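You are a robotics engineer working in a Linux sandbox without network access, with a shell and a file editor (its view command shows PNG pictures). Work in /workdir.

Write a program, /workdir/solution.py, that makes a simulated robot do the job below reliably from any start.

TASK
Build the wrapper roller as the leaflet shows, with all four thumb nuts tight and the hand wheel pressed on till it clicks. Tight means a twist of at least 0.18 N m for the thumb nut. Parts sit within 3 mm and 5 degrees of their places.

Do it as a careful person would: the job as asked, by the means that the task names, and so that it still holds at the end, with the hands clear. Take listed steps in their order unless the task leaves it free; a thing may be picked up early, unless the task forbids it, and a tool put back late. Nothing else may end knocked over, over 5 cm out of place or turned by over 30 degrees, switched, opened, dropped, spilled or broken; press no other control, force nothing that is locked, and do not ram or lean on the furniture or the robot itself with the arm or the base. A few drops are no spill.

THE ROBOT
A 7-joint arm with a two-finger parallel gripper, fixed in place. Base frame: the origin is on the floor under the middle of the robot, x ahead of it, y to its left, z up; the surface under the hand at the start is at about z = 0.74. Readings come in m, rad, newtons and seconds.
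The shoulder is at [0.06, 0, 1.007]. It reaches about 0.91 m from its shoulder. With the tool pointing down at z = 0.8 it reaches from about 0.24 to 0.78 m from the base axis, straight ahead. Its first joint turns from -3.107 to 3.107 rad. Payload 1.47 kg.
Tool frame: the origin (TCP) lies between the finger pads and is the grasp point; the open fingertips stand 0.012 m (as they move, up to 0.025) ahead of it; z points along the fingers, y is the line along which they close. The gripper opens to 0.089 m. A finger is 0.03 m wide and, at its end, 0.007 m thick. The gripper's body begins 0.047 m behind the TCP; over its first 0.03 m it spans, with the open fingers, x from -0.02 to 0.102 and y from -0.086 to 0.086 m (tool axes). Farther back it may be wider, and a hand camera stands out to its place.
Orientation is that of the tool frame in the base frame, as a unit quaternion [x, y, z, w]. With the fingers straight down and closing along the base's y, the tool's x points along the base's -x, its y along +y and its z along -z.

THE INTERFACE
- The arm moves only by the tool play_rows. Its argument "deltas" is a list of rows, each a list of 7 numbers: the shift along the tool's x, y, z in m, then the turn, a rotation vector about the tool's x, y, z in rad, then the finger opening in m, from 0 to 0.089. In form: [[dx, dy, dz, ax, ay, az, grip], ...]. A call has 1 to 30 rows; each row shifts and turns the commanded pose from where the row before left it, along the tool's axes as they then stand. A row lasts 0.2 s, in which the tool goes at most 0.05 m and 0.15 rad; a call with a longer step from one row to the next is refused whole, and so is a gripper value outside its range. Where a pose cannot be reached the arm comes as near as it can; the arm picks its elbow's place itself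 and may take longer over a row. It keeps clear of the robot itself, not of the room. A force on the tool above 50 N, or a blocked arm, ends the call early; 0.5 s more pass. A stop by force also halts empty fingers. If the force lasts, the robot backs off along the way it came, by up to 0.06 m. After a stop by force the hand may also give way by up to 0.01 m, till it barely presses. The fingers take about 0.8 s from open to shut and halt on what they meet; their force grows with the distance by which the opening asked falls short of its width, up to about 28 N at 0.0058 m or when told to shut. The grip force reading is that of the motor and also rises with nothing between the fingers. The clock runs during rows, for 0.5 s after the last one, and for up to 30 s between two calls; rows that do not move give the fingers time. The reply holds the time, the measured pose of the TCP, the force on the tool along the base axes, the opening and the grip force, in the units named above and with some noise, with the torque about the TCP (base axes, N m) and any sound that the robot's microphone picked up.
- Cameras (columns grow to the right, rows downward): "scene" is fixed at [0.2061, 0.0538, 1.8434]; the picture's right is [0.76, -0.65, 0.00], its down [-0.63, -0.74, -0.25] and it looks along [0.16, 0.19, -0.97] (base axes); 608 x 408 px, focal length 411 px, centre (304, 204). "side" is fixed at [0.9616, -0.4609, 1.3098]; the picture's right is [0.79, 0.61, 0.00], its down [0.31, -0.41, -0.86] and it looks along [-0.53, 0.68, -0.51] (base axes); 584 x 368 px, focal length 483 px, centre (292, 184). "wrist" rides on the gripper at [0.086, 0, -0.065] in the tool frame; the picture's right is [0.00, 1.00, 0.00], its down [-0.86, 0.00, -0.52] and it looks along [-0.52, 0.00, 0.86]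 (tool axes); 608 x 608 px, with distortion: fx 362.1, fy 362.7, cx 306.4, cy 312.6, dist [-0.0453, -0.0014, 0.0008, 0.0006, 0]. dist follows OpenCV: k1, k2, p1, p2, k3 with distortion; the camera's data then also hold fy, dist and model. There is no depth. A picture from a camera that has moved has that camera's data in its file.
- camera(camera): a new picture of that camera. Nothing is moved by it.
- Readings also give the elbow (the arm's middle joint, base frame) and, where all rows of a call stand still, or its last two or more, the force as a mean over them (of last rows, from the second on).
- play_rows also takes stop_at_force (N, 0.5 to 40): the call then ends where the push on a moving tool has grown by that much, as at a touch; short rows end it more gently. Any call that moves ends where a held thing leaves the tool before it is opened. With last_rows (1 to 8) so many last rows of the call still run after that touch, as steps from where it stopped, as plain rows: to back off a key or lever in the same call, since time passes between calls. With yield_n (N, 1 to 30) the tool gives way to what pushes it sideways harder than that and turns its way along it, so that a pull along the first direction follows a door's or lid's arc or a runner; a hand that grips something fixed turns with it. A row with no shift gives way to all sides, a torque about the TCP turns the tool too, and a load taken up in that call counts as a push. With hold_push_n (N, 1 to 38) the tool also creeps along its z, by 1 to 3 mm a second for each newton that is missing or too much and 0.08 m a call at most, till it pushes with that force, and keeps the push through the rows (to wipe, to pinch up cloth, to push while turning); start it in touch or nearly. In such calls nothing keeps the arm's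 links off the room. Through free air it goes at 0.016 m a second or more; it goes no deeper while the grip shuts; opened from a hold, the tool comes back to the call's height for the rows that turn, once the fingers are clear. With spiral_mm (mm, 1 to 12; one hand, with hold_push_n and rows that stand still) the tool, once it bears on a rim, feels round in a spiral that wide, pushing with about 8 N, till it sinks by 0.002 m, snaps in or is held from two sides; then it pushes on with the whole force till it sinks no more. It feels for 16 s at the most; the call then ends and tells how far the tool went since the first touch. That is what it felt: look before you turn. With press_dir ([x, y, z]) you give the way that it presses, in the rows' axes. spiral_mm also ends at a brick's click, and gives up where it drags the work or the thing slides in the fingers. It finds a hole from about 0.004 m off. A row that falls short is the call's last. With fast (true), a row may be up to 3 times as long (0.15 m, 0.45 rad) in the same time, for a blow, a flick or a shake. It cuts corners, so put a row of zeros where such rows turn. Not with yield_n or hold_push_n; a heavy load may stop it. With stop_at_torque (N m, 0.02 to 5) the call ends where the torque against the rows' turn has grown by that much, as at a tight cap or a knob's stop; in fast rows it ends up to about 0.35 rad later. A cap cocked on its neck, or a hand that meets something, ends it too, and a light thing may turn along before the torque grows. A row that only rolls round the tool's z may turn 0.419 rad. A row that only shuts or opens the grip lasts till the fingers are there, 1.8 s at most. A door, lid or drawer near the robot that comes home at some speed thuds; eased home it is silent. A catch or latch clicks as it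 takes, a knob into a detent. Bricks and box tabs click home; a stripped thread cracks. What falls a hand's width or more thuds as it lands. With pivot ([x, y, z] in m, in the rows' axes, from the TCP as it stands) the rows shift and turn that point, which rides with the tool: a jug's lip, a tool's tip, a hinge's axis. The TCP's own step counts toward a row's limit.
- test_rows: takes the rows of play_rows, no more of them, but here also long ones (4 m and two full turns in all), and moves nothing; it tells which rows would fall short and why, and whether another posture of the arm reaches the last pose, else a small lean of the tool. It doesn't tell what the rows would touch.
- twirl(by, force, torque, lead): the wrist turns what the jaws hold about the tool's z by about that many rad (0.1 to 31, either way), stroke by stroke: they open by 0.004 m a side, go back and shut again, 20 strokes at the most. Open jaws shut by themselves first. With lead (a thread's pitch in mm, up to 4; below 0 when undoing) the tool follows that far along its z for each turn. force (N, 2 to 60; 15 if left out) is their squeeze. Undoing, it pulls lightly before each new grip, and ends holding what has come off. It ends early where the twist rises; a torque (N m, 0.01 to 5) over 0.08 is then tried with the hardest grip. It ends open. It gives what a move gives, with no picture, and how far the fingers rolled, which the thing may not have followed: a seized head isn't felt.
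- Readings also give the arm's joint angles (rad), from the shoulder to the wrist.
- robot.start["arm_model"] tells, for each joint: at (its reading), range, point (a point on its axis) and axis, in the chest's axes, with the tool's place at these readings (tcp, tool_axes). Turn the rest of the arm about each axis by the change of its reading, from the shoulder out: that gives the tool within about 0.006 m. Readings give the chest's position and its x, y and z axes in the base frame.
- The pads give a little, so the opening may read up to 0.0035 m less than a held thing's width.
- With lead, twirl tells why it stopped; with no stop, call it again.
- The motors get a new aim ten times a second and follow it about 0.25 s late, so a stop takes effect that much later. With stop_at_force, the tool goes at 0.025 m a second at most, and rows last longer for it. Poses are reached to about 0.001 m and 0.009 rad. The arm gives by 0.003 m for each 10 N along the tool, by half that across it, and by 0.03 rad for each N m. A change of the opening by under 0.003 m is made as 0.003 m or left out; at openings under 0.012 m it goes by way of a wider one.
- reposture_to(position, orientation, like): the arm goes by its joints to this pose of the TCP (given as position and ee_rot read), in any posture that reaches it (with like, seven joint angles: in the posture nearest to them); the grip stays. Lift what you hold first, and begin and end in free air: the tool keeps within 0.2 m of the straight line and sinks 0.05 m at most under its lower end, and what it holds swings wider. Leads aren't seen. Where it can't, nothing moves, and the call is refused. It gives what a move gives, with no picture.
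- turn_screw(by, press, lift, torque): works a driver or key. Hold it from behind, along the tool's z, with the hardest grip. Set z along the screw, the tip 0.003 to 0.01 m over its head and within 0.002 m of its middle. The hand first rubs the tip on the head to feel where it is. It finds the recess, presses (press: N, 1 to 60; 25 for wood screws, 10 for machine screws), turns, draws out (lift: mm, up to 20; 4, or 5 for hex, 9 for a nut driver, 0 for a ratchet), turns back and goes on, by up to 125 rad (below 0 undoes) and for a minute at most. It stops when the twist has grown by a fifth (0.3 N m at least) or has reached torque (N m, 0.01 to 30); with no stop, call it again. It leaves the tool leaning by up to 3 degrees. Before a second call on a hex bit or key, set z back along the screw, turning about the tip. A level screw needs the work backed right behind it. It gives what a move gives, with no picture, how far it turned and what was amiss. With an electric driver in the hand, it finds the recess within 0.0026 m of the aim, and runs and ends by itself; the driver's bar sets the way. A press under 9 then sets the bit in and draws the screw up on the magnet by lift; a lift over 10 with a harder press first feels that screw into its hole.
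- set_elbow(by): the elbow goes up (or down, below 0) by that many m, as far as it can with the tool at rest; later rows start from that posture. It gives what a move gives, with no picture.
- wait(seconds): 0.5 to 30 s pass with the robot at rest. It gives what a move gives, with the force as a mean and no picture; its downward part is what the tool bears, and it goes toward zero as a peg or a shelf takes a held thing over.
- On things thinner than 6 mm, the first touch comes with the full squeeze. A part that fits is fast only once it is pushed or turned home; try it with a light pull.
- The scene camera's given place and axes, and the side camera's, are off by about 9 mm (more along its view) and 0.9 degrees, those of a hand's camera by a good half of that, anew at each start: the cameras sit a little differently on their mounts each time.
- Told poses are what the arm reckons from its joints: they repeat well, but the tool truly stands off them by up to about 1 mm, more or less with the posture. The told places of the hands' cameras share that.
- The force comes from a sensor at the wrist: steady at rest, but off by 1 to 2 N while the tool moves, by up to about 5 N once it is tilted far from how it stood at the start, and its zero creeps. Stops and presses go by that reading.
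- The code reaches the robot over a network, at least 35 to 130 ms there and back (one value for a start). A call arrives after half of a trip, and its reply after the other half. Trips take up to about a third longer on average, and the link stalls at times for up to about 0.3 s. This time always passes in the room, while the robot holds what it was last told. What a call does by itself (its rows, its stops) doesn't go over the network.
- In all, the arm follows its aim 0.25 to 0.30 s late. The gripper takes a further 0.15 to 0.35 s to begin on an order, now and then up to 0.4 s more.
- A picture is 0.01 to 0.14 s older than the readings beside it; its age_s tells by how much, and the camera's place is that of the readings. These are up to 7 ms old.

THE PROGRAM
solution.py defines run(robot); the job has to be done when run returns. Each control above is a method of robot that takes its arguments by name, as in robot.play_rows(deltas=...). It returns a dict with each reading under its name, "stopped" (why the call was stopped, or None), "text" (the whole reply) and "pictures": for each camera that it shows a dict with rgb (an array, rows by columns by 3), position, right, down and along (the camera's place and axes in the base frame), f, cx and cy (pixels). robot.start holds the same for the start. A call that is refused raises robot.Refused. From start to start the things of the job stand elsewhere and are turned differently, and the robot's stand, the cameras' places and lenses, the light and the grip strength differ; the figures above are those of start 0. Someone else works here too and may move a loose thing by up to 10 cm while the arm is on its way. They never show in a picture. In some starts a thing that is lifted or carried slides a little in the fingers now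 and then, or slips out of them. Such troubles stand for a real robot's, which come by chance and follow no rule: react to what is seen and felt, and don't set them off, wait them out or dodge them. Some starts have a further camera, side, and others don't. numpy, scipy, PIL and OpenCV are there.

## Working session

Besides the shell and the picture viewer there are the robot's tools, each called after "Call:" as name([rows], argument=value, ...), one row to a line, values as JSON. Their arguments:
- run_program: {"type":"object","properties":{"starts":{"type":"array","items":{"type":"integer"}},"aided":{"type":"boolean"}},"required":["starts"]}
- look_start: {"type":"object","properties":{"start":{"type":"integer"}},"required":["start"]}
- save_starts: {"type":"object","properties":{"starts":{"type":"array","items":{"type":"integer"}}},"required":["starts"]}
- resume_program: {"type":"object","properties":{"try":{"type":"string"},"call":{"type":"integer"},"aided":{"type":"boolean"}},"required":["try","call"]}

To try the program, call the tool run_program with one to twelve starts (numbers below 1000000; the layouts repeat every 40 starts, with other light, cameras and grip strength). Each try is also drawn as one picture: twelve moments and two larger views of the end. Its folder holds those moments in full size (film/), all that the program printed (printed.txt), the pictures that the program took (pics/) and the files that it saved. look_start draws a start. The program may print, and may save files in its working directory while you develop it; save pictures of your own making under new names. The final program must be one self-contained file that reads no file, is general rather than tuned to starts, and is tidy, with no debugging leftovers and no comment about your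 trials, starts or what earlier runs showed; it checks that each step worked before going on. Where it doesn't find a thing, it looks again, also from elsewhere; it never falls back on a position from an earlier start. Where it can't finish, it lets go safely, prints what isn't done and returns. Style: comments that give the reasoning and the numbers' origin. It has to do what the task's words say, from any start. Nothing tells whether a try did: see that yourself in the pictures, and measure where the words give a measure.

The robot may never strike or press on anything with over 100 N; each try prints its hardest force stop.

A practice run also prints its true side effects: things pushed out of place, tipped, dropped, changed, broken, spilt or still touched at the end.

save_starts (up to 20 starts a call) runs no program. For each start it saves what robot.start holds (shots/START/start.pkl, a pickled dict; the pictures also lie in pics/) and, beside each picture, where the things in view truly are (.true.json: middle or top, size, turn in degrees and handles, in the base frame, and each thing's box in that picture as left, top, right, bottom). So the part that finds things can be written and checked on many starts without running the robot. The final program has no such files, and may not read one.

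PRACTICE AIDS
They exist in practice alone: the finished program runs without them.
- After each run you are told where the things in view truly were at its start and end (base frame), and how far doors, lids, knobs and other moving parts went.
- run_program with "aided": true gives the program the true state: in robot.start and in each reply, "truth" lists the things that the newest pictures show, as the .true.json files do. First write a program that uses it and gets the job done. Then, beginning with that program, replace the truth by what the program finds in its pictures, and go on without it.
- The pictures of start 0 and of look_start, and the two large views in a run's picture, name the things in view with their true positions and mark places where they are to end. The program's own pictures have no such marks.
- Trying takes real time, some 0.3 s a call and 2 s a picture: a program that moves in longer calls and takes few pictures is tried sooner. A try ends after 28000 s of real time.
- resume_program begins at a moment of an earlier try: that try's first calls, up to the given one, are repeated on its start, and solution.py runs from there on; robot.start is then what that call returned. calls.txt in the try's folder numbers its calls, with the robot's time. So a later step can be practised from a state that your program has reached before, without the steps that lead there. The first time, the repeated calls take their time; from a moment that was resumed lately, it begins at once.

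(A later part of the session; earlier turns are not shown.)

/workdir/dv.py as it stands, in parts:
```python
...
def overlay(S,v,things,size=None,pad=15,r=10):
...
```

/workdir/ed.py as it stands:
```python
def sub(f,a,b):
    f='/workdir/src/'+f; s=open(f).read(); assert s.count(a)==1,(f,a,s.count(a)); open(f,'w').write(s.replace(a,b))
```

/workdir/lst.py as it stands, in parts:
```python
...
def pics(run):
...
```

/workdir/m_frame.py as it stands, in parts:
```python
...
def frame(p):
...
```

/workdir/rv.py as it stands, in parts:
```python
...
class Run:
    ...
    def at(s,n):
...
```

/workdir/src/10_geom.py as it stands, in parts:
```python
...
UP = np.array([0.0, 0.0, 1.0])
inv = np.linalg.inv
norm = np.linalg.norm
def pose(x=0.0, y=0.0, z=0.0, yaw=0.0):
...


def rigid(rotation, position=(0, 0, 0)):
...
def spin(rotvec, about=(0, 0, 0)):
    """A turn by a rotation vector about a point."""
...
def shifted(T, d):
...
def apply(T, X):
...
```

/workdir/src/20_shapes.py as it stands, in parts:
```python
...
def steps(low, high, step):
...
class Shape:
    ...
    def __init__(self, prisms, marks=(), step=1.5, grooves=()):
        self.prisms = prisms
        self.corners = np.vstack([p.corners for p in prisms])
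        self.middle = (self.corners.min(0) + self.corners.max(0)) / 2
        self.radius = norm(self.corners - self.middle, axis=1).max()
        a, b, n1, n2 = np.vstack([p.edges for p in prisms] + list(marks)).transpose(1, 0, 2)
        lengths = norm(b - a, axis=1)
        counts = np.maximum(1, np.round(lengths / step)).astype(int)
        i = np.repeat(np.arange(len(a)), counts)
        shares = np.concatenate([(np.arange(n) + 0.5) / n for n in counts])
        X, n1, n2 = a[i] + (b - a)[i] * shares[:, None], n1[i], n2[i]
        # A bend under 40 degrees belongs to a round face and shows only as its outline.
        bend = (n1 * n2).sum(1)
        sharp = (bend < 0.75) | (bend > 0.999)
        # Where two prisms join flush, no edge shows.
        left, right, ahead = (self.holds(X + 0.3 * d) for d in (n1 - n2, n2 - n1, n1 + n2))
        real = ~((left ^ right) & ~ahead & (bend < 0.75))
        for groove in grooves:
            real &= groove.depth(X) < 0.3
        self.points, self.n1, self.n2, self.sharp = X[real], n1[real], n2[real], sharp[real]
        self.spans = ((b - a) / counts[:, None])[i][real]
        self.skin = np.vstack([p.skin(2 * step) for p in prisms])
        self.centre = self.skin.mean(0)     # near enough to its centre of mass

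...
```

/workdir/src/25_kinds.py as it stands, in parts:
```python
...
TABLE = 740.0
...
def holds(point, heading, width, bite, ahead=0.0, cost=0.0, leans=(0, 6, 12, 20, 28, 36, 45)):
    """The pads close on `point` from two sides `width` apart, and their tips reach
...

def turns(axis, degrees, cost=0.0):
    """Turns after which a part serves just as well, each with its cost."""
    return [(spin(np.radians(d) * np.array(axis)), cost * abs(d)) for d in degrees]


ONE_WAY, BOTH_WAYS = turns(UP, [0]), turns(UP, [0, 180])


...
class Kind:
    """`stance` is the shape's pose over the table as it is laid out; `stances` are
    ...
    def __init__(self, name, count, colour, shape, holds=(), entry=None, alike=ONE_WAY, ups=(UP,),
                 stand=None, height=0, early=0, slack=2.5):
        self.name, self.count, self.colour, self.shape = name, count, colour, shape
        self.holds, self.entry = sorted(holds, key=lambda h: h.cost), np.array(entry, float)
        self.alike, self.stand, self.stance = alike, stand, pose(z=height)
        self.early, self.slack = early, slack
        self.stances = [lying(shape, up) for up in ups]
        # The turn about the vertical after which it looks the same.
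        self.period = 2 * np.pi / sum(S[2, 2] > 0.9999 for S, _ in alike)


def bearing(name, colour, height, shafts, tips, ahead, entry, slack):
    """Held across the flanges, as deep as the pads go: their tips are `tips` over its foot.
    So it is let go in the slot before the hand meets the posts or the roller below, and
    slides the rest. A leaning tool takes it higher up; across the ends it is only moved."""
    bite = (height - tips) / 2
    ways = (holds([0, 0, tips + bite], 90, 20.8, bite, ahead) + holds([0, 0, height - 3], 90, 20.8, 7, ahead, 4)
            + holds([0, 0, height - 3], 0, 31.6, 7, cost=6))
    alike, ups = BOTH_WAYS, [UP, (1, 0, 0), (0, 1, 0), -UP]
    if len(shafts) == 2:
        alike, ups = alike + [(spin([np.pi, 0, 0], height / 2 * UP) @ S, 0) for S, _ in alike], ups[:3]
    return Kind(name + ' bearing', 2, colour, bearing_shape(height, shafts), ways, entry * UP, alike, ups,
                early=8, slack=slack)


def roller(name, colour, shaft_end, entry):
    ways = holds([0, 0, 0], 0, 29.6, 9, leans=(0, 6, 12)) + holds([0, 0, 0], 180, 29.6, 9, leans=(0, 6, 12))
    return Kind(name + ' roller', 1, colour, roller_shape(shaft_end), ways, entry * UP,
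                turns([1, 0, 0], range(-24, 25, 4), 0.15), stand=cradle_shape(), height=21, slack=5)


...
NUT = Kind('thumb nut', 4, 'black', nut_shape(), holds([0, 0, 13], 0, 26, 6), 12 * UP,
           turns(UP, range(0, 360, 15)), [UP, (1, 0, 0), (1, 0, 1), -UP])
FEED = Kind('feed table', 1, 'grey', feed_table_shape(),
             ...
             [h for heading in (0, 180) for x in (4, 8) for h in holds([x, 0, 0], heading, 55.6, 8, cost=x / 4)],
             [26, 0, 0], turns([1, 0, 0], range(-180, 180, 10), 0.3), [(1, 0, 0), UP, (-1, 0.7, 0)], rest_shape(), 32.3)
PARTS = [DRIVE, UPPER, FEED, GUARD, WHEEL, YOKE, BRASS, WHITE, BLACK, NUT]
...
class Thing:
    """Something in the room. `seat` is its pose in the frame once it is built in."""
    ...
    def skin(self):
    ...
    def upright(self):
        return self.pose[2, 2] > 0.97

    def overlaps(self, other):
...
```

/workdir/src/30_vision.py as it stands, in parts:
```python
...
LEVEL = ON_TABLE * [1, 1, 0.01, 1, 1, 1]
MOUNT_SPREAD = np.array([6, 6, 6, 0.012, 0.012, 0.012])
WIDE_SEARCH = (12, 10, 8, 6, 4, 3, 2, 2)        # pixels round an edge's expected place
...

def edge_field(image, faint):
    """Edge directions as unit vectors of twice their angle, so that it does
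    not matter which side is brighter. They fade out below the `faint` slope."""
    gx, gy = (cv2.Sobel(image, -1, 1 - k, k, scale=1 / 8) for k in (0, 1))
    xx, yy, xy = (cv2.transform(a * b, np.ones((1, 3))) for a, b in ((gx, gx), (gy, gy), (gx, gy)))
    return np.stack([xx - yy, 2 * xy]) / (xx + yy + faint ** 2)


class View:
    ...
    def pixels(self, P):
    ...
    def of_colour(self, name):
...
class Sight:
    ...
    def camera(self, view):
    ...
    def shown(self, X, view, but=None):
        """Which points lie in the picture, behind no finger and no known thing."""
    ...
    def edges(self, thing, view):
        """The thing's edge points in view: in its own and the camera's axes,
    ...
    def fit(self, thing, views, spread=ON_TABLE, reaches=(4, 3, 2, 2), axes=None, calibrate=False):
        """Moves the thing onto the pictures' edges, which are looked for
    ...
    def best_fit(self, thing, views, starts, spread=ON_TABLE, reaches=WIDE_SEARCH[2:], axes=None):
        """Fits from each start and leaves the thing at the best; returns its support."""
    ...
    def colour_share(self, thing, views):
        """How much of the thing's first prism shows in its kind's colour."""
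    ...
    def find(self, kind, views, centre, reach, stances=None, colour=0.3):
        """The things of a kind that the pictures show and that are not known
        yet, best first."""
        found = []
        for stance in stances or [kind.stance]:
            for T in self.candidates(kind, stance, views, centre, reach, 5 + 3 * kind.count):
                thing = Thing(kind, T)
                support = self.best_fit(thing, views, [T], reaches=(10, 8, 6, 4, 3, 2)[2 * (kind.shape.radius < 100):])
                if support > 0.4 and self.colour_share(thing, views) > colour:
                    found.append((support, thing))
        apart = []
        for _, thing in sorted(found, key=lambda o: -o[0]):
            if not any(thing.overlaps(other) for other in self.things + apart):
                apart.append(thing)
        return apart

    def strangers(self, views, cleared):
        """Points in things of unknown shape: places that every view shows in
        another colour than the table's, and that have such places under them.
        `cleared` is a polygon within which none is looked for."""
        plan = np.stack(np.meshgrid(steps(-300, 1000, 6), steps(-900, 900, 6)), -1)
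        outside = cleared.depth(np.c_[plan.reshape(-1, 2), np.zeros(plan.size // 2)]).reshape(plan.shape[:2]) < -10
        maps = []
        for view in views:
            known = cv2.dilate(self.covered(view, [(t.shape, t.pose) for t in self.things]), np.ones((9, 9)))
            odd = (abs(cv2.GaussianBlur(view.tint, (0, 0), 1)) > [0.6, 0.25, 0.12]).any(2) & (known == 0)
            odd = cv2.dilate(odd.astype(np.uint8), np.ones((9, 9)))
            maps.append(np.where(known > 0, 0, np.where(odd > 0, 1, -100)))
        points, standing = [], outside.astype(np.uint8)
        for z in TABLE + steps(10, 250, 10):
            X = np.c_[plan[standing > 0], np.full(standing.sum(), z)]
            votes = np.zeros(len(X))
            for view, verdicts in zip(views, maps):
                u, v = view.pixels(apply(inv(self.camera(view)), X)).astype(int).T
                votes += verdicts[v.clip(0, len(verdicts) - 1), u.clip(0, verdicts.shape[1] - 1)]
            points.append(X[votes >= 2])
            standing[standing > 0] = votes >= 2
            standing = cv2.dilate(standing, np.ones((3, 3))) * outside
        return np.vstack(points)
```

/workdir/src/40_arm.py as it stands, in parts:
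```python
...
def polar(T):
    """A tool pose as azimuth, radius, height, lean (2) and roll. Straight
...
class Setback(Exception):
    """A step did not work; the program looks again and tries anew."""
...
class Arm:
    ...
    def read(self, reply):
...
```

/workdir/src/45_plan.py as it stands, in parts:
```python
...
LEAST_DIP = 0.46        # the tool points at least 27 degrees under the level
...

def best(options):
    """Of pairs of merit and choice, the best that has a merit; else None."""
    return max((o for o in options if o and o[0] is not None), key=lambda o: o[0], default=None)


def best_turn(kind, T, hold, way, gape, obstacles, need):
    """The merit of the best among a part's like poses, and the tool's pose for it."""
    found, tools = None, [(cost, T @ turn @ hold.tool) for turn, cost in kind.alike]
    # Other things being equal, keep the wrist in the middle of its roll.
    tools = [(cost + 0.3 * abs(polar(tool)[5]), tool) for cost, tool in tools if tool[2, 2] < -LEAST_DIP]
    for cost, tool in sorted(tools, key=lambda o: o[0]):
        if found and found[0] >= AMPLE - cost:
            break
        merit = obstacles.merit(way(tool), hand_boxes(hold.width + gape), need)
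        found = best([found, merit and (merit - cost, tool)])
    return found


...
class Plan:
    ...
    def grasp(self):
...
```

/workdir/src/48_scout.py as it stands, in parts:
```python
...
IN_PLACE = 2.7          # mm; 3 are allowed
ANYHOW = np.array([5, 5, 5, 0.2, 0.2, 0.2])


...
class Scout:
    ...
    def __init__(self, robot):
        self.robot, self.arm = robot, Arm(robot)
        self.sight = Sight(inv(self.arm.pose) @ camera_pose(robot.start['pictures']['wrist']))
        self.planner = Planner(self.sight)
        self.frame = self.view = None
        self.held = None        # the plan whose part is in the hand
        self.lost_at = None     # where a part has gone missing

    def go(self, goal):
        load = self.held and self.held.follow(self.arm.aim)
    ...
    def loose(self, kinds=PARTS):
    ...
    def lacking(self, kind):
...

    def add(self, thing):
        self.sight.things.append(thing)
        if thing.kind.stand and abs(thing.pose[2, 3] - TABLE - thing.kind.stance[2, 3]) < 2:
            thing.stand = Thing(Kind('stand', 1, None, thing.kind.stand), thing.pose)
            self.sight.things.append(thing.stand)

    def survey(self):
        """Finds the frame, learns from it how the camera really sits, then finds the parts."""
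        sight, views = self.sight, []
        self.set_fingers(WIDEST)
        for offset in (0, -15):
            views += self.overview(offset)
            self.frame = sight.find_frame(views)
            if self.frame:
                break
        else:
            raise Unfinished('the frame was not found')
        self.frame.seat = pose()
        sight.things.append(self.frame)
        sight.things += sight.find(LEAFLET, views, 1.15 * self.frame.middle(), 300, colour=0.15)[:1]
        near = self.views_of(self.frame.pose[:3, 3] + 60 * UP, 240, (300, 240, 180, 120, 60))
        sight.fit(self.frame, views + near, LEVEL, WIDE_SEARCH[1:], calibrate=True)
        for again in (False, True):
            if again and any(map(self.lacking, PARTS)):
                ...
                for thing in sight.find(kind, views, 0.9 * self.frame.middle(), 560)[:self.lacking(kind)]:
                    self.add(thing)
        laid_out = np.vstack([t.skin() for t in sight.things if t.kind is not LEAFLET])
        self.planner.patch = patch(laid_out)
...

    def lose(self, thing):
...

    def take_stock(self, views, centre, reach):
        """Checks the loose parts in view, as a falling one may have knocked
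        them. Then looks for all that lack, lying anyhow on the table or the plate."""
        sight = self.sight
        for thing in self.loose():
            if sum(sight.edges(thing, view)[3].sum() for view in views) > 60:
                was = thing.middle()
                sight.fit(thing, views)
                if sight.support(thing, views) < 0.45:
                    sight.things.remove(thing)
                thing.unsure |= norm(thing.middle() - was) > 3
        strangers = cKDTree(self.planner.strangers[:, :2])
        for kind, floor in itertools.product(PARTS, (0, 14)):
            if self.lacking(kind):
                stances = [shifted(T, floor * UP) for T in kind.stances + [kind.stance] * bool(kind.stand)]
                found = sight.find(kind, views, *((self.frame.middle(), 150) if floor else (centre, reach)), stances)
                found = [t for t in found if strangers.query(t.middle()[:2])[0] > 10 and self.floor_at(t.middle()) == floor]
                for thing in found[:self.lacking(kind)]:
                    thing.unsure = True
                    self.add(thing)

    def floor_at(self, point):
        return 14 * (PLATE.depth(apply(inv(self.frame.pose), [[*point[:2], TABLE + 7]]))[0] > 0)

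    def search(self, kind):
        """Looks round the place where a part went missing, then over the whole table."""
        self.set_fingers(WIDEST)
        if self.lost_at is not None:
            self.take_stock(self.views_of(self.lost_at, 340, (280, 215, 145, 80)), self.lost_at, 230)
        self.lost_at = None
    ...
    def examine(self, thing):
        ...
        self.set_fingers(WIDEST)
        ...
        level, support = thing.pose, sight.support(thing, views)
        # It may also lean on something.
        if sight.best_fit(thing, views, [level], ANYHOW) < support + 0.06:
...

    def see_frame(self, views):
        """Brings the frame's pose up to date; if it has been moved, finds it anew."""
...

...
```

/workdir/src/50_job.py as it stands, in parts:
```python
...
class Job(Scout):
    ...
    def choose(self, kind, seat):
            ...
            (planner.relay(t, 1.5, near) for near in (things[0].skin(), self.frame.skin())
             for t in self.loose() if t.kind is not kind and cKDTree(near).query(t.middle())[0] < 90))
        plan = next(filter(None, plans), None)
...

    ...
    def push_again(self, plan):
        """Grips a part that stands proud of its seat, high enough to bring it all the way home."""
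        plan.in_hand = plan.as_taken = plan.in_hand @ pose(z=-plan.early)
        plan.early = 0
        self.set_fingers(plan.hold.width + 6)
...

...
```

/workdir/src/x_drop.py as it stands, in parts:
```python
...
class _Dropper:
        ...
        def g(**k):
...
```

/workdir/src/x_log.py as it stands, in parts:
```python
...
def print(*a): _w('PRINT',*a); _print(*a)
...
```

View /workdir/v/a.png

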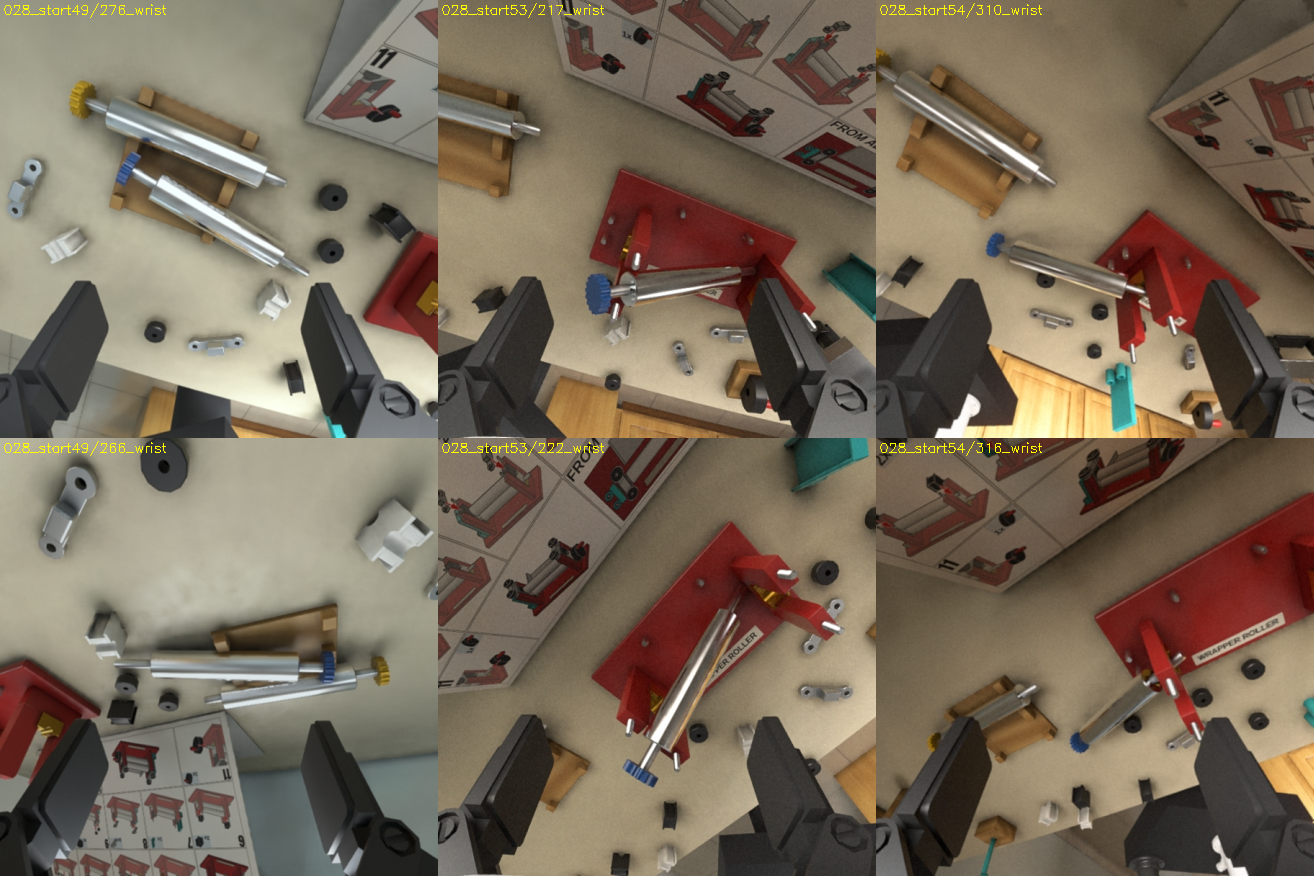

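```bash
cd /workdir; export OMP_NUM_THREADS=1 OPENBLAS_NUM_THREADS=1; cat > t13.py <<'EOF'
"overlay of a loose kind in logged pictures: run kind pics..."
from rv import *
ims=[]
for a in sys.argv[1:]:
    run,kind,ns=a.split(':'); r=Run(run)
    for n in ns.split(','):
        S,v,h,x=r.at(int(n)); ims.append(overlay(S,v,[t for t in S.things if t.kind.name.startswith(kind)],330,pad=50,r=10))
while len(ims)%4: ims.append(ims[0]*0)
cv2.imwrite('v/a.png',np.vstack([np.hstack(ims[i:i+4]) for i in range(0,len(ims),4)]))
EOF
python t13.py 028_start46:gear:75,76,77,78 028_start46:hand:325,326,327,329; grep -v 'frame p\|load  p\|   aim\|   shut\|short\|TOUCH\|gear\|torque\|stop' runs/028_start46/log.txt | sed -n '/STEP drive/,$p' | grep 'EXAM\|TAKE\|STEP' | cut -c1-110
```

```text
t 240 c161 STEP drive roller
t 240 c161 TAKE drive(227 576 761 up 0.00 0.00 1.00) final hold w30 c0.0 lean 4
t 342 c225 EXAMINE p34 drive(333 497 757 up -0.04 0.06 1.00) 0.54 0.66 0.66 
t 342 c225 TAKE drive(333 497 757 up -0.04 0.06 1.00) final hold w30 c0.7 lean 4
t 401 c266 STEP white bearing
t 401 c266 TAKE white(100 623 756 up 0.00 0.00 1.00) final hold w21 c0.0 lean 0
t 450 c300 STEP white bearing
t 450 c300 TAKE white(10 460 756 up 0.00 -0.00 1.00) final hold w21 c0.0 lean 0
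t 511 c344 STEP upper roller
t 511 c344 TAKE upper(260 627 761 up -0.00 -0.00 1.00) final hold w30 c0.0 lean 4
t 609 c405 EXAMINE p56 upper(265 622 761 up -0.00 -0.00 1.00) 0.70 0.71 0.70 
t 609 c405 TAKE upper(265 622 761 up -0.00 -0.00 1.00) final hold w30 c0.0 lean 0
t 681 c454 STEP black bearing
t 681 c454 TAKE black(30 525 754 up 0.00 0.00 1.00) final hold w21 c0.0 lean 0
t 735 c491 STEP black bearing
t 735 c491 TAKE black(176 452 754 up 0.00 0.00 1.00) final hold w21 c0.0 lean 0
t2760 c1354 STEP yoke
t2797 c1377 EXAMINE p246 yoke(205 339 750 up 0.00 -0.00 1.00) 0.65 0.65 0.65 
t2797 c1377 TAKE yoke(301 246 750 up -0.00 0.00 1.00) final hold w14 c0.0 lean 0
t2922 c1438 EXAMINE p256 yoke(305 247 750 up 0.00 0.00 1.00) 0.63 0.63 0.63 
t2922 c1438 TAKE yoke(204 339 750 up 0.00 -0.00 1.00) final hold w14 c0.0 lean 0
t2988 c1475 STEP yoke
t2988 c1475 TAKE yoke(305 247 750 up 0.00 0.00 1.00) final hold w22 c6.0 lean 0
t3092 c1535 EXAMINE p270 yoke(305 242 750 up 0.00 -0.00 1.00) 0.65 0.64 0.65 
t3092 c1535 TAKE yoke(305 242 750 up 0.00 -0.00 1.00) final hold w14 c0.0 lean 0
t3165 c1579 STEP thumb nut
t3165 c1579 TAKE thumb(543 -21 749 up 0.00 -0.00 1.00) final hold w26 c0.0 lean 0
t3280 c1638 EXAMINE p284 thumb(444 250 749 up -0.00 0.00 -1.00) 0.65 0.65 0.65 
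t3280 c1638 TAKE thumb(159 389 749 up -0.00 -0.00 1.00) final hold w26 c0.0 lean 0
t3593 c1759 STEP thumb nut
t3593 c1759 TAKE thumb(683 173 749 up 0.00 -0.00 1.00) final hold w26 c0.0 lean 0
t3709 c1816 EXAMINE p299 thumb(683 172 749 up -0.00 0.00 1.00) 0.83 0.83 0.83 
t3709 c1816 TAKE thumb(611 128 749 up -0.00 -0.00 1.00) final hold w26 c0.0 lean 0
t4005 c1925 STEP feed table
t4005 c1925 TAKE feed (641 238 777 up -0.00 -0.00 1.00) final hold w52 c0.0 lean 0
t4129 c1987 EXAMINE p314 feed (641 238 777 up 0.00 -0.00 1.00) 0.70 0.70 0.70 
t4129 c1987 TAKE feed (641 238 777 up 0.00 -0.00 1.00) final hold w52 c0.0 lean 0
t4223 c2033 STEP hand wheel
t4223 c2033 TAKE hand (533 147 773 up -0.00 -0.00 1.00) final hold w56 c1.7 lean 6
t4354 c2102 EXAMINE p329 hand (663 371 768 up -0.00 -0.00 -1.00) 0.50 0.51 0.52 
t4354 c2102 TAKE thumb(443 250 749 up -0.00 0.00 -1.00) RELAY hold w26 c10.6 lean 45
```

View /workdir/v/a.png

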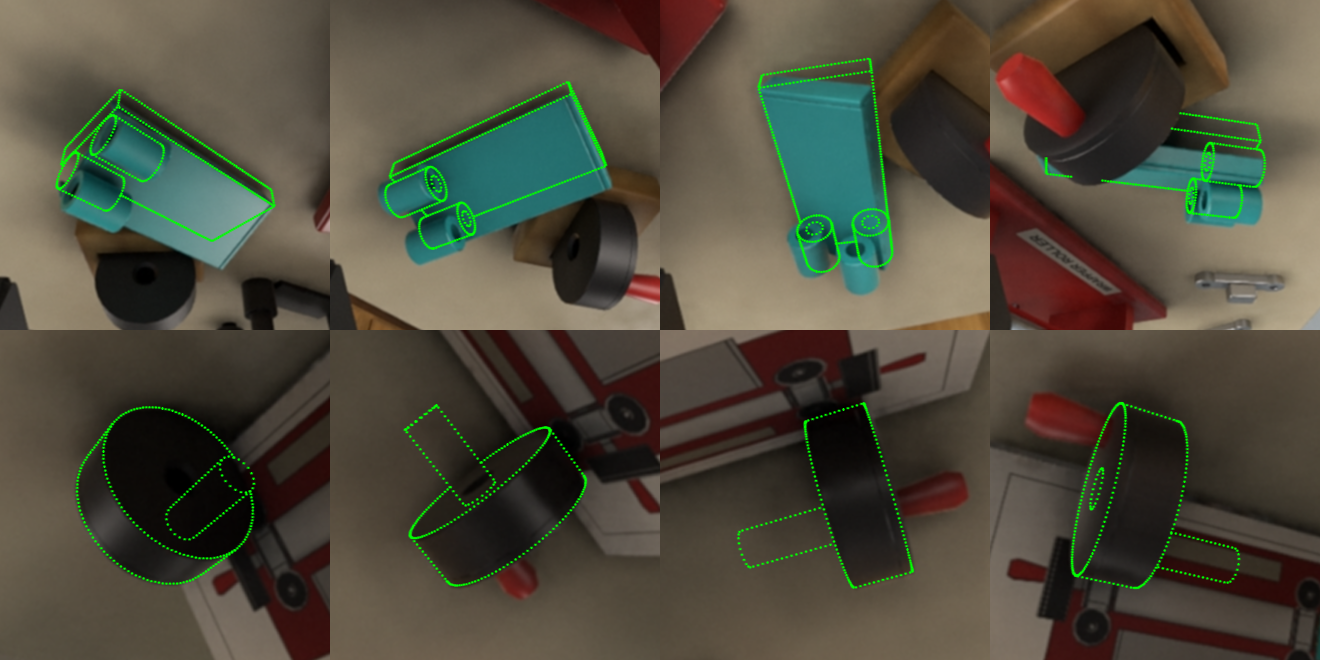

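```bash
cd /workdir; export OMP_NUM_THREADS=1 OPENBLAS_NUM_THREADS=1; python3 - <<'EOF'
from ed import sub
sub('30_vision.py','''MOUNT_SPREAD =''','''ANYHOW = np.array([8, 8, 8, 0.25, 0.25, 0.25])
MOUNT_SPREAD =''')
sub('48_scout.py','''ANYHOW = np.array([5, 5, 5, 0.2, 0.2, 0.2])
''','')
sub('30_vision.py','''    def strangers(self''','''    def blobs(self, kind, views, centre, reach):
        """The middles of whatever the views agree to show in a kind's colour,
        up to 150 mm over the table and apart from all known things. Largest first."""
        spans = [steps(c - reach, c + reach, 6) for c in centre[:2]] + [TABLE + steps(4, 150, 6)]
        X = np.stack(np.meshgrid(*spans), -1).reshape(-1, 3)
        hits = np.array([lookup(view.of_colour(kind.colour), view.pixels(apply(inv(self.camera(view)), X)))
                         for view in views])
        X, hits = X[hits.sum(0) >= 2], hits[:, hits.sum(0) >= 2]
        votes = sum(self.shown(X, view) * (2 * hit - 1) for view, hit in zip(views, hits))
        free = cKDTree(np.vstack([t.skin() for t in self.things])).query(X)[0] > 5
        X, votes, middles = X[free & (votes >= 2)], votes[free & (votes >= 2)] ** 3, []
        size = norm(np.ptp(kind.shape.prisms[0].corners, axis=0)) / 2
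        while len(X) and len(middles) < 3:
            near = max(cKDTree(X).query_ball_point(X, size), key=lambda i: votes[i].sum())
            middles.append(np.average(X[near], 0, votes[near]))
            rest = norm(X - middles[-1], axis=1) > 1.5 * size
            X, votes = X[rest], votes[rest]
        return middles

    def fit_anyhow(self, thing, views, starts, hops):
        """For a part that leans on something. From the best start it hops on by chance
        turns, about one of its corners or its own axes, and keeps what fits better."""
        shape, chance = thing.shape, np.random.default_rng(len(starts))

        def trial(start):
            support = self.best_fit(thing, views, [start], ANYHOW, (12, 8, 5, 3, 2))
            sunk = TABLE - 2 - apply(thing.pose, shape.corners)[:, 2].min()
            return support - 0.05 * max(sunk, 0), thing.pose

        top = best(map(trial, starts))
        for hop in range(hops):
            if hop % 3:
                turn = spin(chance.normal(0, min(0.3, 10 / shape.radius), 3), chance.choice(shape.corners))
            else:
                turn = spin(chance.choice(np.eye(3)) * chance.choice([np.pi, chance.uniform(-3, 3)]), shape.centre)
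            top = best([top, trial(top[1] @ turn)])
        support, thing.pose = top
        return support

    def find_leaning(self, kind, views, centre, reach):
        """A part that lies in no level stance, by its colour; None if there is none."""
        found, coloured = [], kind.shape.prisms[0].corners.mean(0)
        for middle in self.blobs(kind, views, centre, reach):
            thing, count = Thing(kind, pose()), 24 // len(kind.stances)
            starts = [pose(*middle, yaw) @ spin([0, pitch, 0]) @ rigid(T[:3, :3]) @ pose(*-coloured) for T in kind.stances
                      for yaw in np.linspace(0, 2 * np.pi, count, False) for pitch in (-0.5, -0.25, 0, 0.25, 0.5)]
            support = self.fit_anyhow(thing, views, starts, 60)
            if support > 0.4 and self.colour_share(thing, views) > 0.3 and not any(map(thing.overlaps, self.things)):
                return thing
        return None

    def strangers(self''')
sub('30_vision.py','''        found, coloured = [], kind.shape.prisms[0].corners.mean(0)
''','''        coloured = kind.shape.prisms[0].corners.mean(0)
''')
sub('30_vision.py','''def edge_field(''','''def lookup(image, uv):
    """The nearest pixels' values, for any number of places."""
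    u, v = uv.astype(int).T
    return image[v.clip(0, len(image) - 1), u.clip(0, image.shape[1] - 1)]


def edge_field(''')
sub('30_vision.py','''                u, v = view.pixels(apply(inv(self.camera(view)), X)).astype(int).T
                votes += verdicts[v.clip(0, len(verdicts) - 1), u.clip(0, verdicts.shape[1] - 1)]
''','''                votes += lookup(verdicts, view.pixels(apply(inv(self.camera(view)), X)))
''')
s=open('src/45_plan.py').read(); a=s.index('def best(options)'); b=s.index('def best_turn')
fn=s[a:b]; open('src/45_plan.py','w').write(s[:a]+s[b:])
open('src/10_geom.py','a').write('\n\n'+fn.rstrip()+'\n')
EOF
cat > t14.py <<'EOF'
"any-pose search offline: mode:run:kind:first:last[:x:y]"
from rv import *
ims=[]
for a in sys.argv[2:]:
    mode,run,name,p0,p1,*c=a.split(':'); r=Run(run); got=[r.at(n) for n in range(int(p0),int(p1)+1)]; S=got[-1][0]; V=[g[1] for g in got]; t0=time.time()
    kind=next(k for k in PARTS if k.name.startswith(name))
    if mode=='e':
        t=next(t for t in S.things if t.kind is kind and t.seat is None); s0=S.support(t,V); s=S.fit_anyhow(t,V,[t.pose],120)
    else:
        c=np.array([*map(float,c),740]); S.things=[t for t in S.things if not(t.kind is kind and t.seat is None and norm(t.middle()-c)<150)]
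        print('blobs',np.round(S.blobs(kind,V,c,230)).tolist(),'%.0fs'%(time.time()-t0)); s0=0; t=S.find_leaning(kind,V,c,230)
        if not t: print(a,'none'); continue
        s=S.support(t,V)
    print(a,'%.2f>%.2f'%(s0,s),t.middle().round(),'up',t.pose[2,:3].round(2),'%.0fs'%(time.time()-t0),flush=True)
    ims+=[overlay(S,v,[t],300,pad=30,r=10) for v in V[:2]]
while len(ims)%6: ims.append(ims[0]*0)
cv2.imwrite(sys.argv[1],np.vstack([np.hstack(ims[i:i+6]) for i in range(0,len(ims),6)]))
EOF
python t14.py v/b1.png e:028_start46:gear:75:79 e:028_start46:hand:325:329 e:028_start49:drive:34:38 > v/o1 2>&1 &
python t14.py v/b2.png f:028_start53:drive:26:29:592:316 f:028_start54:drive:40:43:448:425 f:028_start46:gear:71:74:397:109 > v/o2 2>&1; wait; cat v/o1 v/o2; python3 -c "
import cv2,numpy as np; cv2.imwrite('v/a.png',np.vstack([cv2.imread('v/b1.png'),cv2.imread('v/b2.png')]))"
```

```text
e:028_start46:gear:75:79 0.30>0.80 [467. 184. 765.] up [-0.89 -0.46  0.  ] 35s
e:028_start46:hand:325:329 0.47>0.53 [663. 371. 768.] up [-0.01  0.24 -0.97] 22s
e:028_start49:drive:34:38 0.36>0.73 [330. 606. 762.] up [-0.12  0.15  0.98] 30s
blobs [[547.0, 332.0, 883.0], [419.0, 118.0, 774.0], [419.0, 149.0, 794.0]] 0s
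f:028_start53:drive:26:29:592:316 0.00>0.64 [616. 274. 822.] up [-0.57 -0.76  0.31] 40s
blobs [[314.0, 423.0, 760.0]] 0s
f:028_start54:drive:40:43:448:425 0.00>0.65 [415. 391. 783.] up [ 0.25 -0.43 -0.87] 37s
blobs [[466.0, 178.0, 762.0], [474.0, 265.0, 860.0], [451.0, 291.0, 762.0]] 0s
f:028_start46:gear:71:74:397:109 none
```

View /workdir/v/a.png

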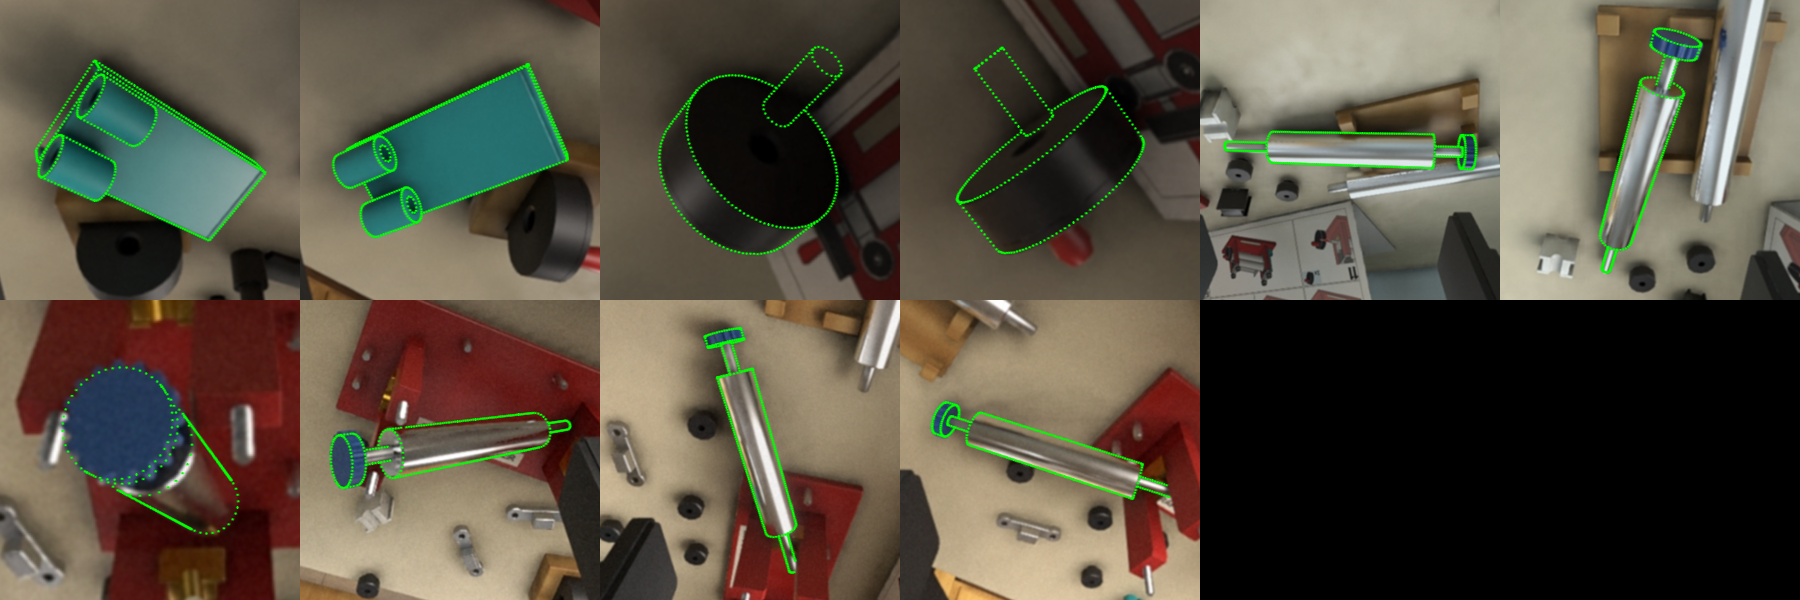

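```bash
cd /workdir; export OMP_NUM_THREADS=1 OPENBLAS_NUM_THREADS=1; python3 - <<'EOF'
from ed import sub
# like poses without costs
sub('25_kinds.py','''def turns(axis, degrees, cost=0.0):
    """Turns after which a part serves just as well, each with its cost."""
    return [(spin(np.radians(d) * np.array(axis)), cost * abs(d)) for d in degrees]


ONE_WAY, BOTH_WAYS = turns(UP, [0]), turns(UP, [0, 180])
''','''def turns(axis, step):
    """Turns about an axis, every `step` degrees, after which a part serves just as well."""
    return [spin(np.radians(d) * np.array(axis)) for d in range(0, 360, step)]


ONE_WAY, BOTH_WAYS = turns(UP, 360), turns(UP, 180)
''')
sub('25_kinds.py','sum(S[2, 2] > 0.9999 for S, _ in alike)','sum(S[2, 2] > 0.9999 for S in alike)')
sub('25_kinds.py','[(spin([np.pi, 0, 0], height / 2 * UP) @ S, 0) for S, _ in alike]','[spin([np.pi, 0, 0], height / 2 * UP) @ S for S in alike]')
sub('25_kinds.py','''    ways = holds([0, 0, 0], 0, 29.6, 9, leans=(0, 6, 12)) + holds([0, 0, 0], 180, 29.6, 9, leans=(0, 6, 12))
''','''    ways = [h for x in (0, -30, 30) for heading in (0, 180)
            for h in holds([x, 0, 0], heading, 29.6, 9, cost=abs(x) / 5, leans=(0, 6, 12, 20))]
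''')
sub('25_kinds.py','turns([1, 0, 0], range(-24, 25, 4), 0.15)','turns([1, 0, 0], 4)')
sub('25_kinds.py','turns(UP, range(0, 360, 15))','turns(UP, 15)')
sub('25_kinds.py','turns([1, 0, 0], range(-180, 180, 10), 0.3)','turns([1, 0, 0], 10)')
sub('25_kinds.py','''        return self.pose[2, 2] > 0.97
''','''        """Whether its usual holds serve. The round parts, which come on stands, may slope by 50 degrees."""
        return max((self.pose @ turn)[2, 2] for turn in self.kind.alike) > (0.64 if self.kind.stand else 0.97)
''')
sub('45_plan.py','''    found, tools = None, [(cost, T @ turn @ hold.tool) for turn, cost in kind.alike]
    # Other things being equal, keep the wrist in the middle of its roll.
    tools = [(cost + 0.3 * abs(polar(tool)[5]), tool) for cost, tool in tools if tool[2, 2] < -LEAST_DIP]
''','''    found, tools = None, [T @ turn @ hold.tool for turn in kind.alike]
    # Other things being equal, the fingers close level and the wrist is in the middle of its roll.
    tools = [(12 * abs(tool[2, 1]) + 0.3 * abs(polar(tool)[5]), tool) for tool in tools if tool[2, 2] < -LEAST_DIP]
''')
sub('50_job.py','''        plan.in_hand = plan.as_taken = plan.in_hand @ pose(z=-plan.early)
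''','''        plan.in_hand = plan.as_taken = inv(shifted(plan.grasp(), plan.early * UP)) @ plan.thing.pose
''')
sub('50_job.py','''             for t in self.loose() if t.kind is not kind and cKDTree(near).query(t.middle())[0] < 90))''',
'''             for t in self.loose() if t.kind is not kind and t.relays < 2 and cKDTree(near).query(t.middle())[0] < 90))''')
sub('30_vision.py','''            thing, count = Thing(kind, pose()), 24 // len(kind.stances)
            starts = [pose(*middle, yaw) @ spin([0, pitch, 0]) @ rigid(T[:3, :3]) @ pose(*-coloured) for T in kind.stances
                      for yaw in np.linspace(0, 2 * np.pi, count, False) for pitch in (-0.5, -0.25, 0, 0.25, 0.5)]
''','''            thing = Thing(kind, pose())
            starts = [pose(*middle, yaw) @ spin([0, slope, 0]) @ rigid(T[:3, :3]) @ pose(*-kind.shape.core)
                      for T in kind.stances for yaw in np.radians(range(0, 360, 15)) for slope in slopes]
''')
sub('30_vision.py','''        coloured = kind.shape.prisms[0].corners.mean(0)
''','''        slopes = steps(-0.5, 0.5, 0.25) if kind.shape.radius > 100 else [0]
''')
sub('20_shapes.py','''        self.radius = norm(''','''        self.core = prisms[0].corners.mean(0)
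        self.radius = norm(''')
s=open('src/48_scout.py').read()
a=s.index('    def add(self'); b=s.index('    def survey')
s=s[:a]+s[b:]
open('src/48_scout.py','w').write(s)
sub('48_scout.py','''                    self.add(thing)
        laid_out''','''                    thing.stand = kind.stand and Thing(Kind('stand', 1, None, kind.stand), thing.pose)
                    sight.things += filter(None, [thing, thing.stand])
        laid_out''')
s=open('src/48_scout.py').read()
a=s.index('    def take_stock'); b=s.index('    def floor_at')
s=s[:a]+'''    def take_stock(self, views, centre, reach):
        """Checks the loose parts in view, as a falling one may have knocked
        them. Then looks for all that lack, lying anyhow on the table or the plate."""
        sight, doubtful = self.sight, []
        for thing in self.loose():
            if sum(sight.edges(thing, view)[3].sum() for view in views) > 60:
                seen = copy.copy(thing)
                sight.things.remove(thing)
                sight.fit(seen, views)
                thing.unsure |= norm(seen.middle() - thing.middle()) > 3
                (sight.things if sight.support(seen, views) > 0.45 else doubtful).append(thing)
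        shams = cKDTree(np.vstack([self.planner.strangers, self.shams]))
        for kind, floor in itertools.product(PARTS, (0, 14)):
            if self.lacking(kind):
                stances = [shifted(T, floor * UP) for T in kind.stances + [kind.stance] * bool(kind.stand)]
                found = sight.find(kind, views, *((self.frame.middle(), 150) if floor else (centre, reach)), stances)
                self.take_in(t for t in found if shams.query(t.middle())[0] > 15 and self.floor_at(t.middle()) == floor)
        self.take_in(doubtful)
        for kind in filter(self.lacking, PARTS):
            self.take_in(t for t in sight.find_leaning(kind, views, centre, reach) if shams.query(t.middle())[0] > 15)

    def take_in(self, things):
        """Notes parts that were seen from afar, as many as lack."""
        for thing in things:
            if self.lacking(thing.kind):
                thing.unsure = True
                self.sight.things.append(thing)

'''+s[b:]
a=s.index('        # It may also lean on something.'); b=s.index('    def see_frame')
s=s[:a]+'''        if sight.fit_anyhow(thing, views, [level], 120 if support < 0.62 else 0) < support + 0.06:
            thing.pose = level
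        # Turned over, a bearing differs only by its grooves, and the wheel by its handle.
        flips = [thing.pose @ spin(np.pi * axis, thing.shape.core) for axis in np.eye(4, 3, -1)]
        if sight.best_fit(thing, views, [T @ turn for T in flips for turn in kind.alike], reaches=()) < 0.4:
            self.shams.append(middle)
            self.lose(thing)
            raise Setback(f'the {kind.name} was not at its place')
        thing.unsure = False

'''+s[b:]
open('src/48_scout.py','w').write(s)
sub('48_scout.py','''        self.lost_at = None     # where a part has gone missing
''','''        self.lost_at = None     # where a part has gone missing
        self.shams = [0 * UP]   # where a near look found no part after all
''')
sub('30_vision.py','''                return thing
        return None

    def strangers''','''                found.append((support, thing))
        return [thing for _, thing in sorted(found, key=lambda o: -o[0])]

    def strangers''')
sub('30_vision.py','''        """A part that lies in no level stance, by its colour; None if there is none."""
        slopes = ''','''        """Parts that lie in no level stance, found by their colour; best first."""
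        found, slopes = [], ''')
EOF
grep -n 'alike\|self.add' src/[0-9]*.py t6.py | cut -c1-150; cat t6.py
```

```text
src/25_kinds.py:163:    def __init__(self, name, count, colour, shape, holds=(), entry=None, alike=ONE_WAY, ups=(UP,),
src/25_kinds.py:167:        self.alike, self.stand, self.stance = alike, stand, pose(z=height)
src/25_kinds.py:171:        self.period = 2 * np.pi / sum(S[2, 2] > 0.9999 for S in alike)
src/25_kinds.py:181:    alike, ups = BOTH_WAYS, [UP, (1, 0, 0), (0, 1, 0), -UP]
src/25_kinds.py:183:        alike, ups = alike + [spin([np.pi, 0, 0], height / 2 * UP) @ S for S in alike], ups[:3]
src/25_kinds.py:184:    return Kind(name + ' bearing', 2, colour, bearing_shape(height, shafts), ways, entry * UP, alike, ups,
src/25_kinds.py:253:        return max((self.pose @ turn)[2, 2] for turn in self.kind.alike) > (0.64 if self.kind.stand else 0.97)
src/30_vision.py:140:                # Errors along one edge are alike, so each point counts as a tenth of a measurement.
src/45_plan.py:51:    found, tools = None, [T @ turn @ hold.tool for turn in kind.alike]
src/48_scout.py:170:        if sight.best_fit(thing, views, [T @ turn for T in flips for turn in kind.alike], reaches=()) < 0.4:
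from dv import *
K={k.name:k for k in PARTS+[FRAME,LEAFLET]}
def world(s):
    th,_=pickle.load(open('v/det%d.pkl'%s,'rb')); m,F=pickle.load(open('v/cal%d.pkl'%s,'rb')); S=Sight(m); S.things=[Thing(K[n],T) for n,T in th]; S.things[0].seat=pose()
    P=Planner(S); parts=[t for t in S.things if t.kind in PARTS]; P.patch=patch(np.vstack([t.skin() for t in parts]))
    for t in parts:
        if t.kind.stand: t.stand=Thing(Kind('stand',1,None,t.kind.stand),t.pose); S.things.append(t.stand)
    return S,P
if __name__=='__main__':
  for s in map(int,sys.argv[1:]):
    S,P=world(s); f=S.things[0]; t0=time.time(); out=[]
    if s==17: f.pose=shifted(f.pose,-36*f.pose[:3,1])
    for k,seat in STEPS:
        c=[t for t in S.things if t.kind is k and t.seat is None]
        if not c: continue
        t=c[0]; tag=''
        for hop in range(2):
            p=P.direct(t,f,seat,5) or (hop==0 and P.relay(t,5)) or P.direct(t,f,seat,1.5) or P.relay(t,1.5)
            if not p: tag+='NONE'; break
            tag+='%s%d/%.0f'%('D' if p.final else 'R',k.holds.index(p.hold),np.degrees(np.arccos(-(t.pose@inv(p.in_hand))[2,2].clip(-1,1))))
            if p.final: break
            t.pose=p.goal
        t.seat=seat; t.pose=f.pose@seat; out.append(k.name[:3]+':'+tag.replace('D0/0','.'))
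    print(s,'%.0fs'%(time.time()-t0),' '.join(out),flush=True)
```

```bash
cd /workdir; export OMP_NUM_THREADS=1 OPENBLAS_NUM_THREADS=1; python3 - <<'EOF'
from ed import sub
sub('48_scout.py','''                seen = copy.copy(thing)
                sight.things.remove(thing)
                sight.fit(seen, views)
                thing.unsure |= norm(seen.middle() - thing.middle()) > 3
                (sight.things if sight.support(seen, views) > 0.45 else doubtful).append(thing)
        shams = cKDTree(np.vstack([self.planner.strangers, self.shams]))
''','''                was, middle = thing.pose, thing.middle()
                if sight.best_fit(thing, views, [was], reaches=(4, 3, 2, 2)) < 0.45:
                    thing.pose = was
                    sight.things.remove(thing)
                    doubtful.append(thing)
                thing.unsure |= norm(thing.middle() - middle) > 3
''')
sub('48_scout.py','''                self.take_in(t for t in found if shams.query(t.middle())[0] > 15 and self.floor_at(t.middle()) == floor)
''','''                self.take_in(t for t in found if self.floor_at(t.middle()) == floor)
''')
sub('48_scout.py','''            self.take_in(t for t in sight.find_leaning(kind, views, centre, reach) if shams.query(t.middle())[0] > 15)
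''','''            self.take_in(sight.find_leaning(kind, views, centre, reach))
''')
sub('48_scout.py','''        for thing in things:
            if self.lacking(thing.kind):
                thing.unsure = True
''','''        shams = cKDTree(np.vstack([self.planner.strangers, self.shams]))
        for thing in things:
            apart = shams.query(thing.middle())[0] > 15 and not any(map(thing.overlaps, self.sight.things))
            if apart and self.lacking(thing.kind):
                thing.unsure = True
''')
sub('30_vision.py',''' > 0.3 and not any(map(thing.overlaps, self.things)):''',''' > 0.3:''')
EOF
sed -i 's/p\.final/p.frame/g' t6.py t8.py; python t6.py 0 2 4 6 8 10 12 14 16 18 > v/o1 2>&1 & python t6.py 1 3 5 7 9 11 13 15 17 19 > v/o2 2>&1; wait; cat v/o1 v/o2 | sed 's/ [a-z]*:\.//g' | cut -c1-200; cat t8.py
```

```text
0 15s dri:D0/4 whi:D24/28 upp:D0/4 yok:D16/12 fee:D3/12 han:D15/6
2 19s dri:D1/4 upp:D1/4 thu:D1/6 thu:D4/12 thu:D2/6 fee:D3/12 han:D15/6
4 11s dri:D0/4 upp:D0/4 gea:D8/12 fee:D3/12 han:D15/6
6 13s dri:D1/4 upp:D1/4 gea:D1/0 fee:D3/12 han:D15/6
8 12s dri:D0/4 upp:D0/4 gea:D1/0 fee:D3/12 han:D15/6
10 13s dri:D0/4 whi:R26/12. upp:D0/4 thu:D1/6 fee:D14/12 han:D15/6
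12 12s dri:D0/4 bla:D3/12 gea:D1/0 fee:D3/12 han:D15/6
14 15s bra:R18/0. dri:D0/4 upp:D0/4 gea:D1/0 thu:D2/6 fee:D3/12 han:D15/6
16 12s dri:D0/4 upp:D0/4 bla:D4/12 gea:D1/0 fee:D3/12 han:D15/6
18 21s dri:D1/4 upp:D1/8 fee:D3/12 han:D15/6
1 17s bra:R22/6. dri:D1/4 upp:D1/4 gea:D1/0 fee:D3/12 han:D15/6
3 18s dri:D0/4 upp:D0/4 fee:D3/12 han:D15/6
5 17s dri:D1/4 upp:D1/4 gea:D1/0 fee:D3/12 han:D5/6
7 13s dri:D1/4 upp:D1/4 thu:D1/6 fee:D3/12 han:D15/6
9 21s dri:D0/4 upp:D0/8 bla:D2/6 yok:D12/6 fee:D3/12 han:D15/6
11 17s dri:D0/4 whi:D4/12 thu:D4/12 fee:D3/12 han:D15/6
13 19s dri:D1/4 upp:D1/4 gea:R32/12D1/0 thu:D3/12 thu:D2/6 fee:D3/12 han:D15/6
15 12s dri:D1/4 upp:D1/4 gea:R38/20D1/0 fee:D1/6 han:D15/6
17 25s dri:D1/4 upp:D5/6 bla:D12/6 thu:D1/6 fee:R37/20D3/12 han:D5/6
19 15s dri:D0/4 upp:D0/4 bla:D2/6 gea:D1/0 thu:D1/6 thu:D1/6 fee:D3/12 han:D15/6
from t6 import *
cv2.setNumThreads(1)
rng=np.random.default_rng(int(sys.argv[1]))
def lean(T): return np.degrees(np.arccos(-T[2,2].clip(-1,1)))
for name in sys.argv[2:]:
  k=[k for k in PARTS if name in k.name][0]
  for st in k.stances[(k is not WHEEL):]:
    s=int(rng.integers(0,9)); S,P=world(s); f=S.things[0]; t0=time.time()
    for kk,seat in STEPS:
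        c=[t for t in S.things if t.kind is kk and t.seat is None]
        if kk is k: break
        if c: c[0].seat=seat; c[0].pose=f.pose@seat
    t=c[0]; t.stand=None; sp=P.spots(t,NO_POINTS); t.pose=pose(*sp[rng.integers(len(sp))],rng.uniform(0,6.28))@pose(*-apply(st,t.shape.middle)[:2])@st; tag=''
    for hop in range(5):
        p=P.direct(t,f,seat,5) or P.relay(t,5) or P.direct(t,f,seat,1.5) or P.relay(t,1.5)
        if not p: tag+=' NONE'; break
        g=t.pose@inv(p.in_hand); r=(f.pose if p.frame else np.eye(4))@p.goal@inv(p.in_hand)
        tag+=' %s w%.0f c%.1f %.0f>%.0f up%s;'%('D' if p.frame else 'R',p.hold.width,p.hold.cost,lean(g),lean(r),np.round(p.goal[2,:3],1).tolist())
        if p.frame: break
        u=p.goal[2,:3]; cand=[x@S_ for x in k.stances for S_,_ in k.alike]; x=max(cand,key=lambda x:x[2,:3]@u); R=Rotation.align_vectors([UP],[p.goal[:3,:3]@x[2,:3]])[0].as_matrix()
        T=rigid(R@p.goal[:3,:3],p.goal[:3,3]); t.pose=shifted(T,UP*(TABLE-apply(T,t.shape.corners)[:,2].min()))
    print(k.name,np.round(st[2,:3],1).tolist(),'s%d %.0fs'%(s,time.time()-t0),tag,flush=True)
```

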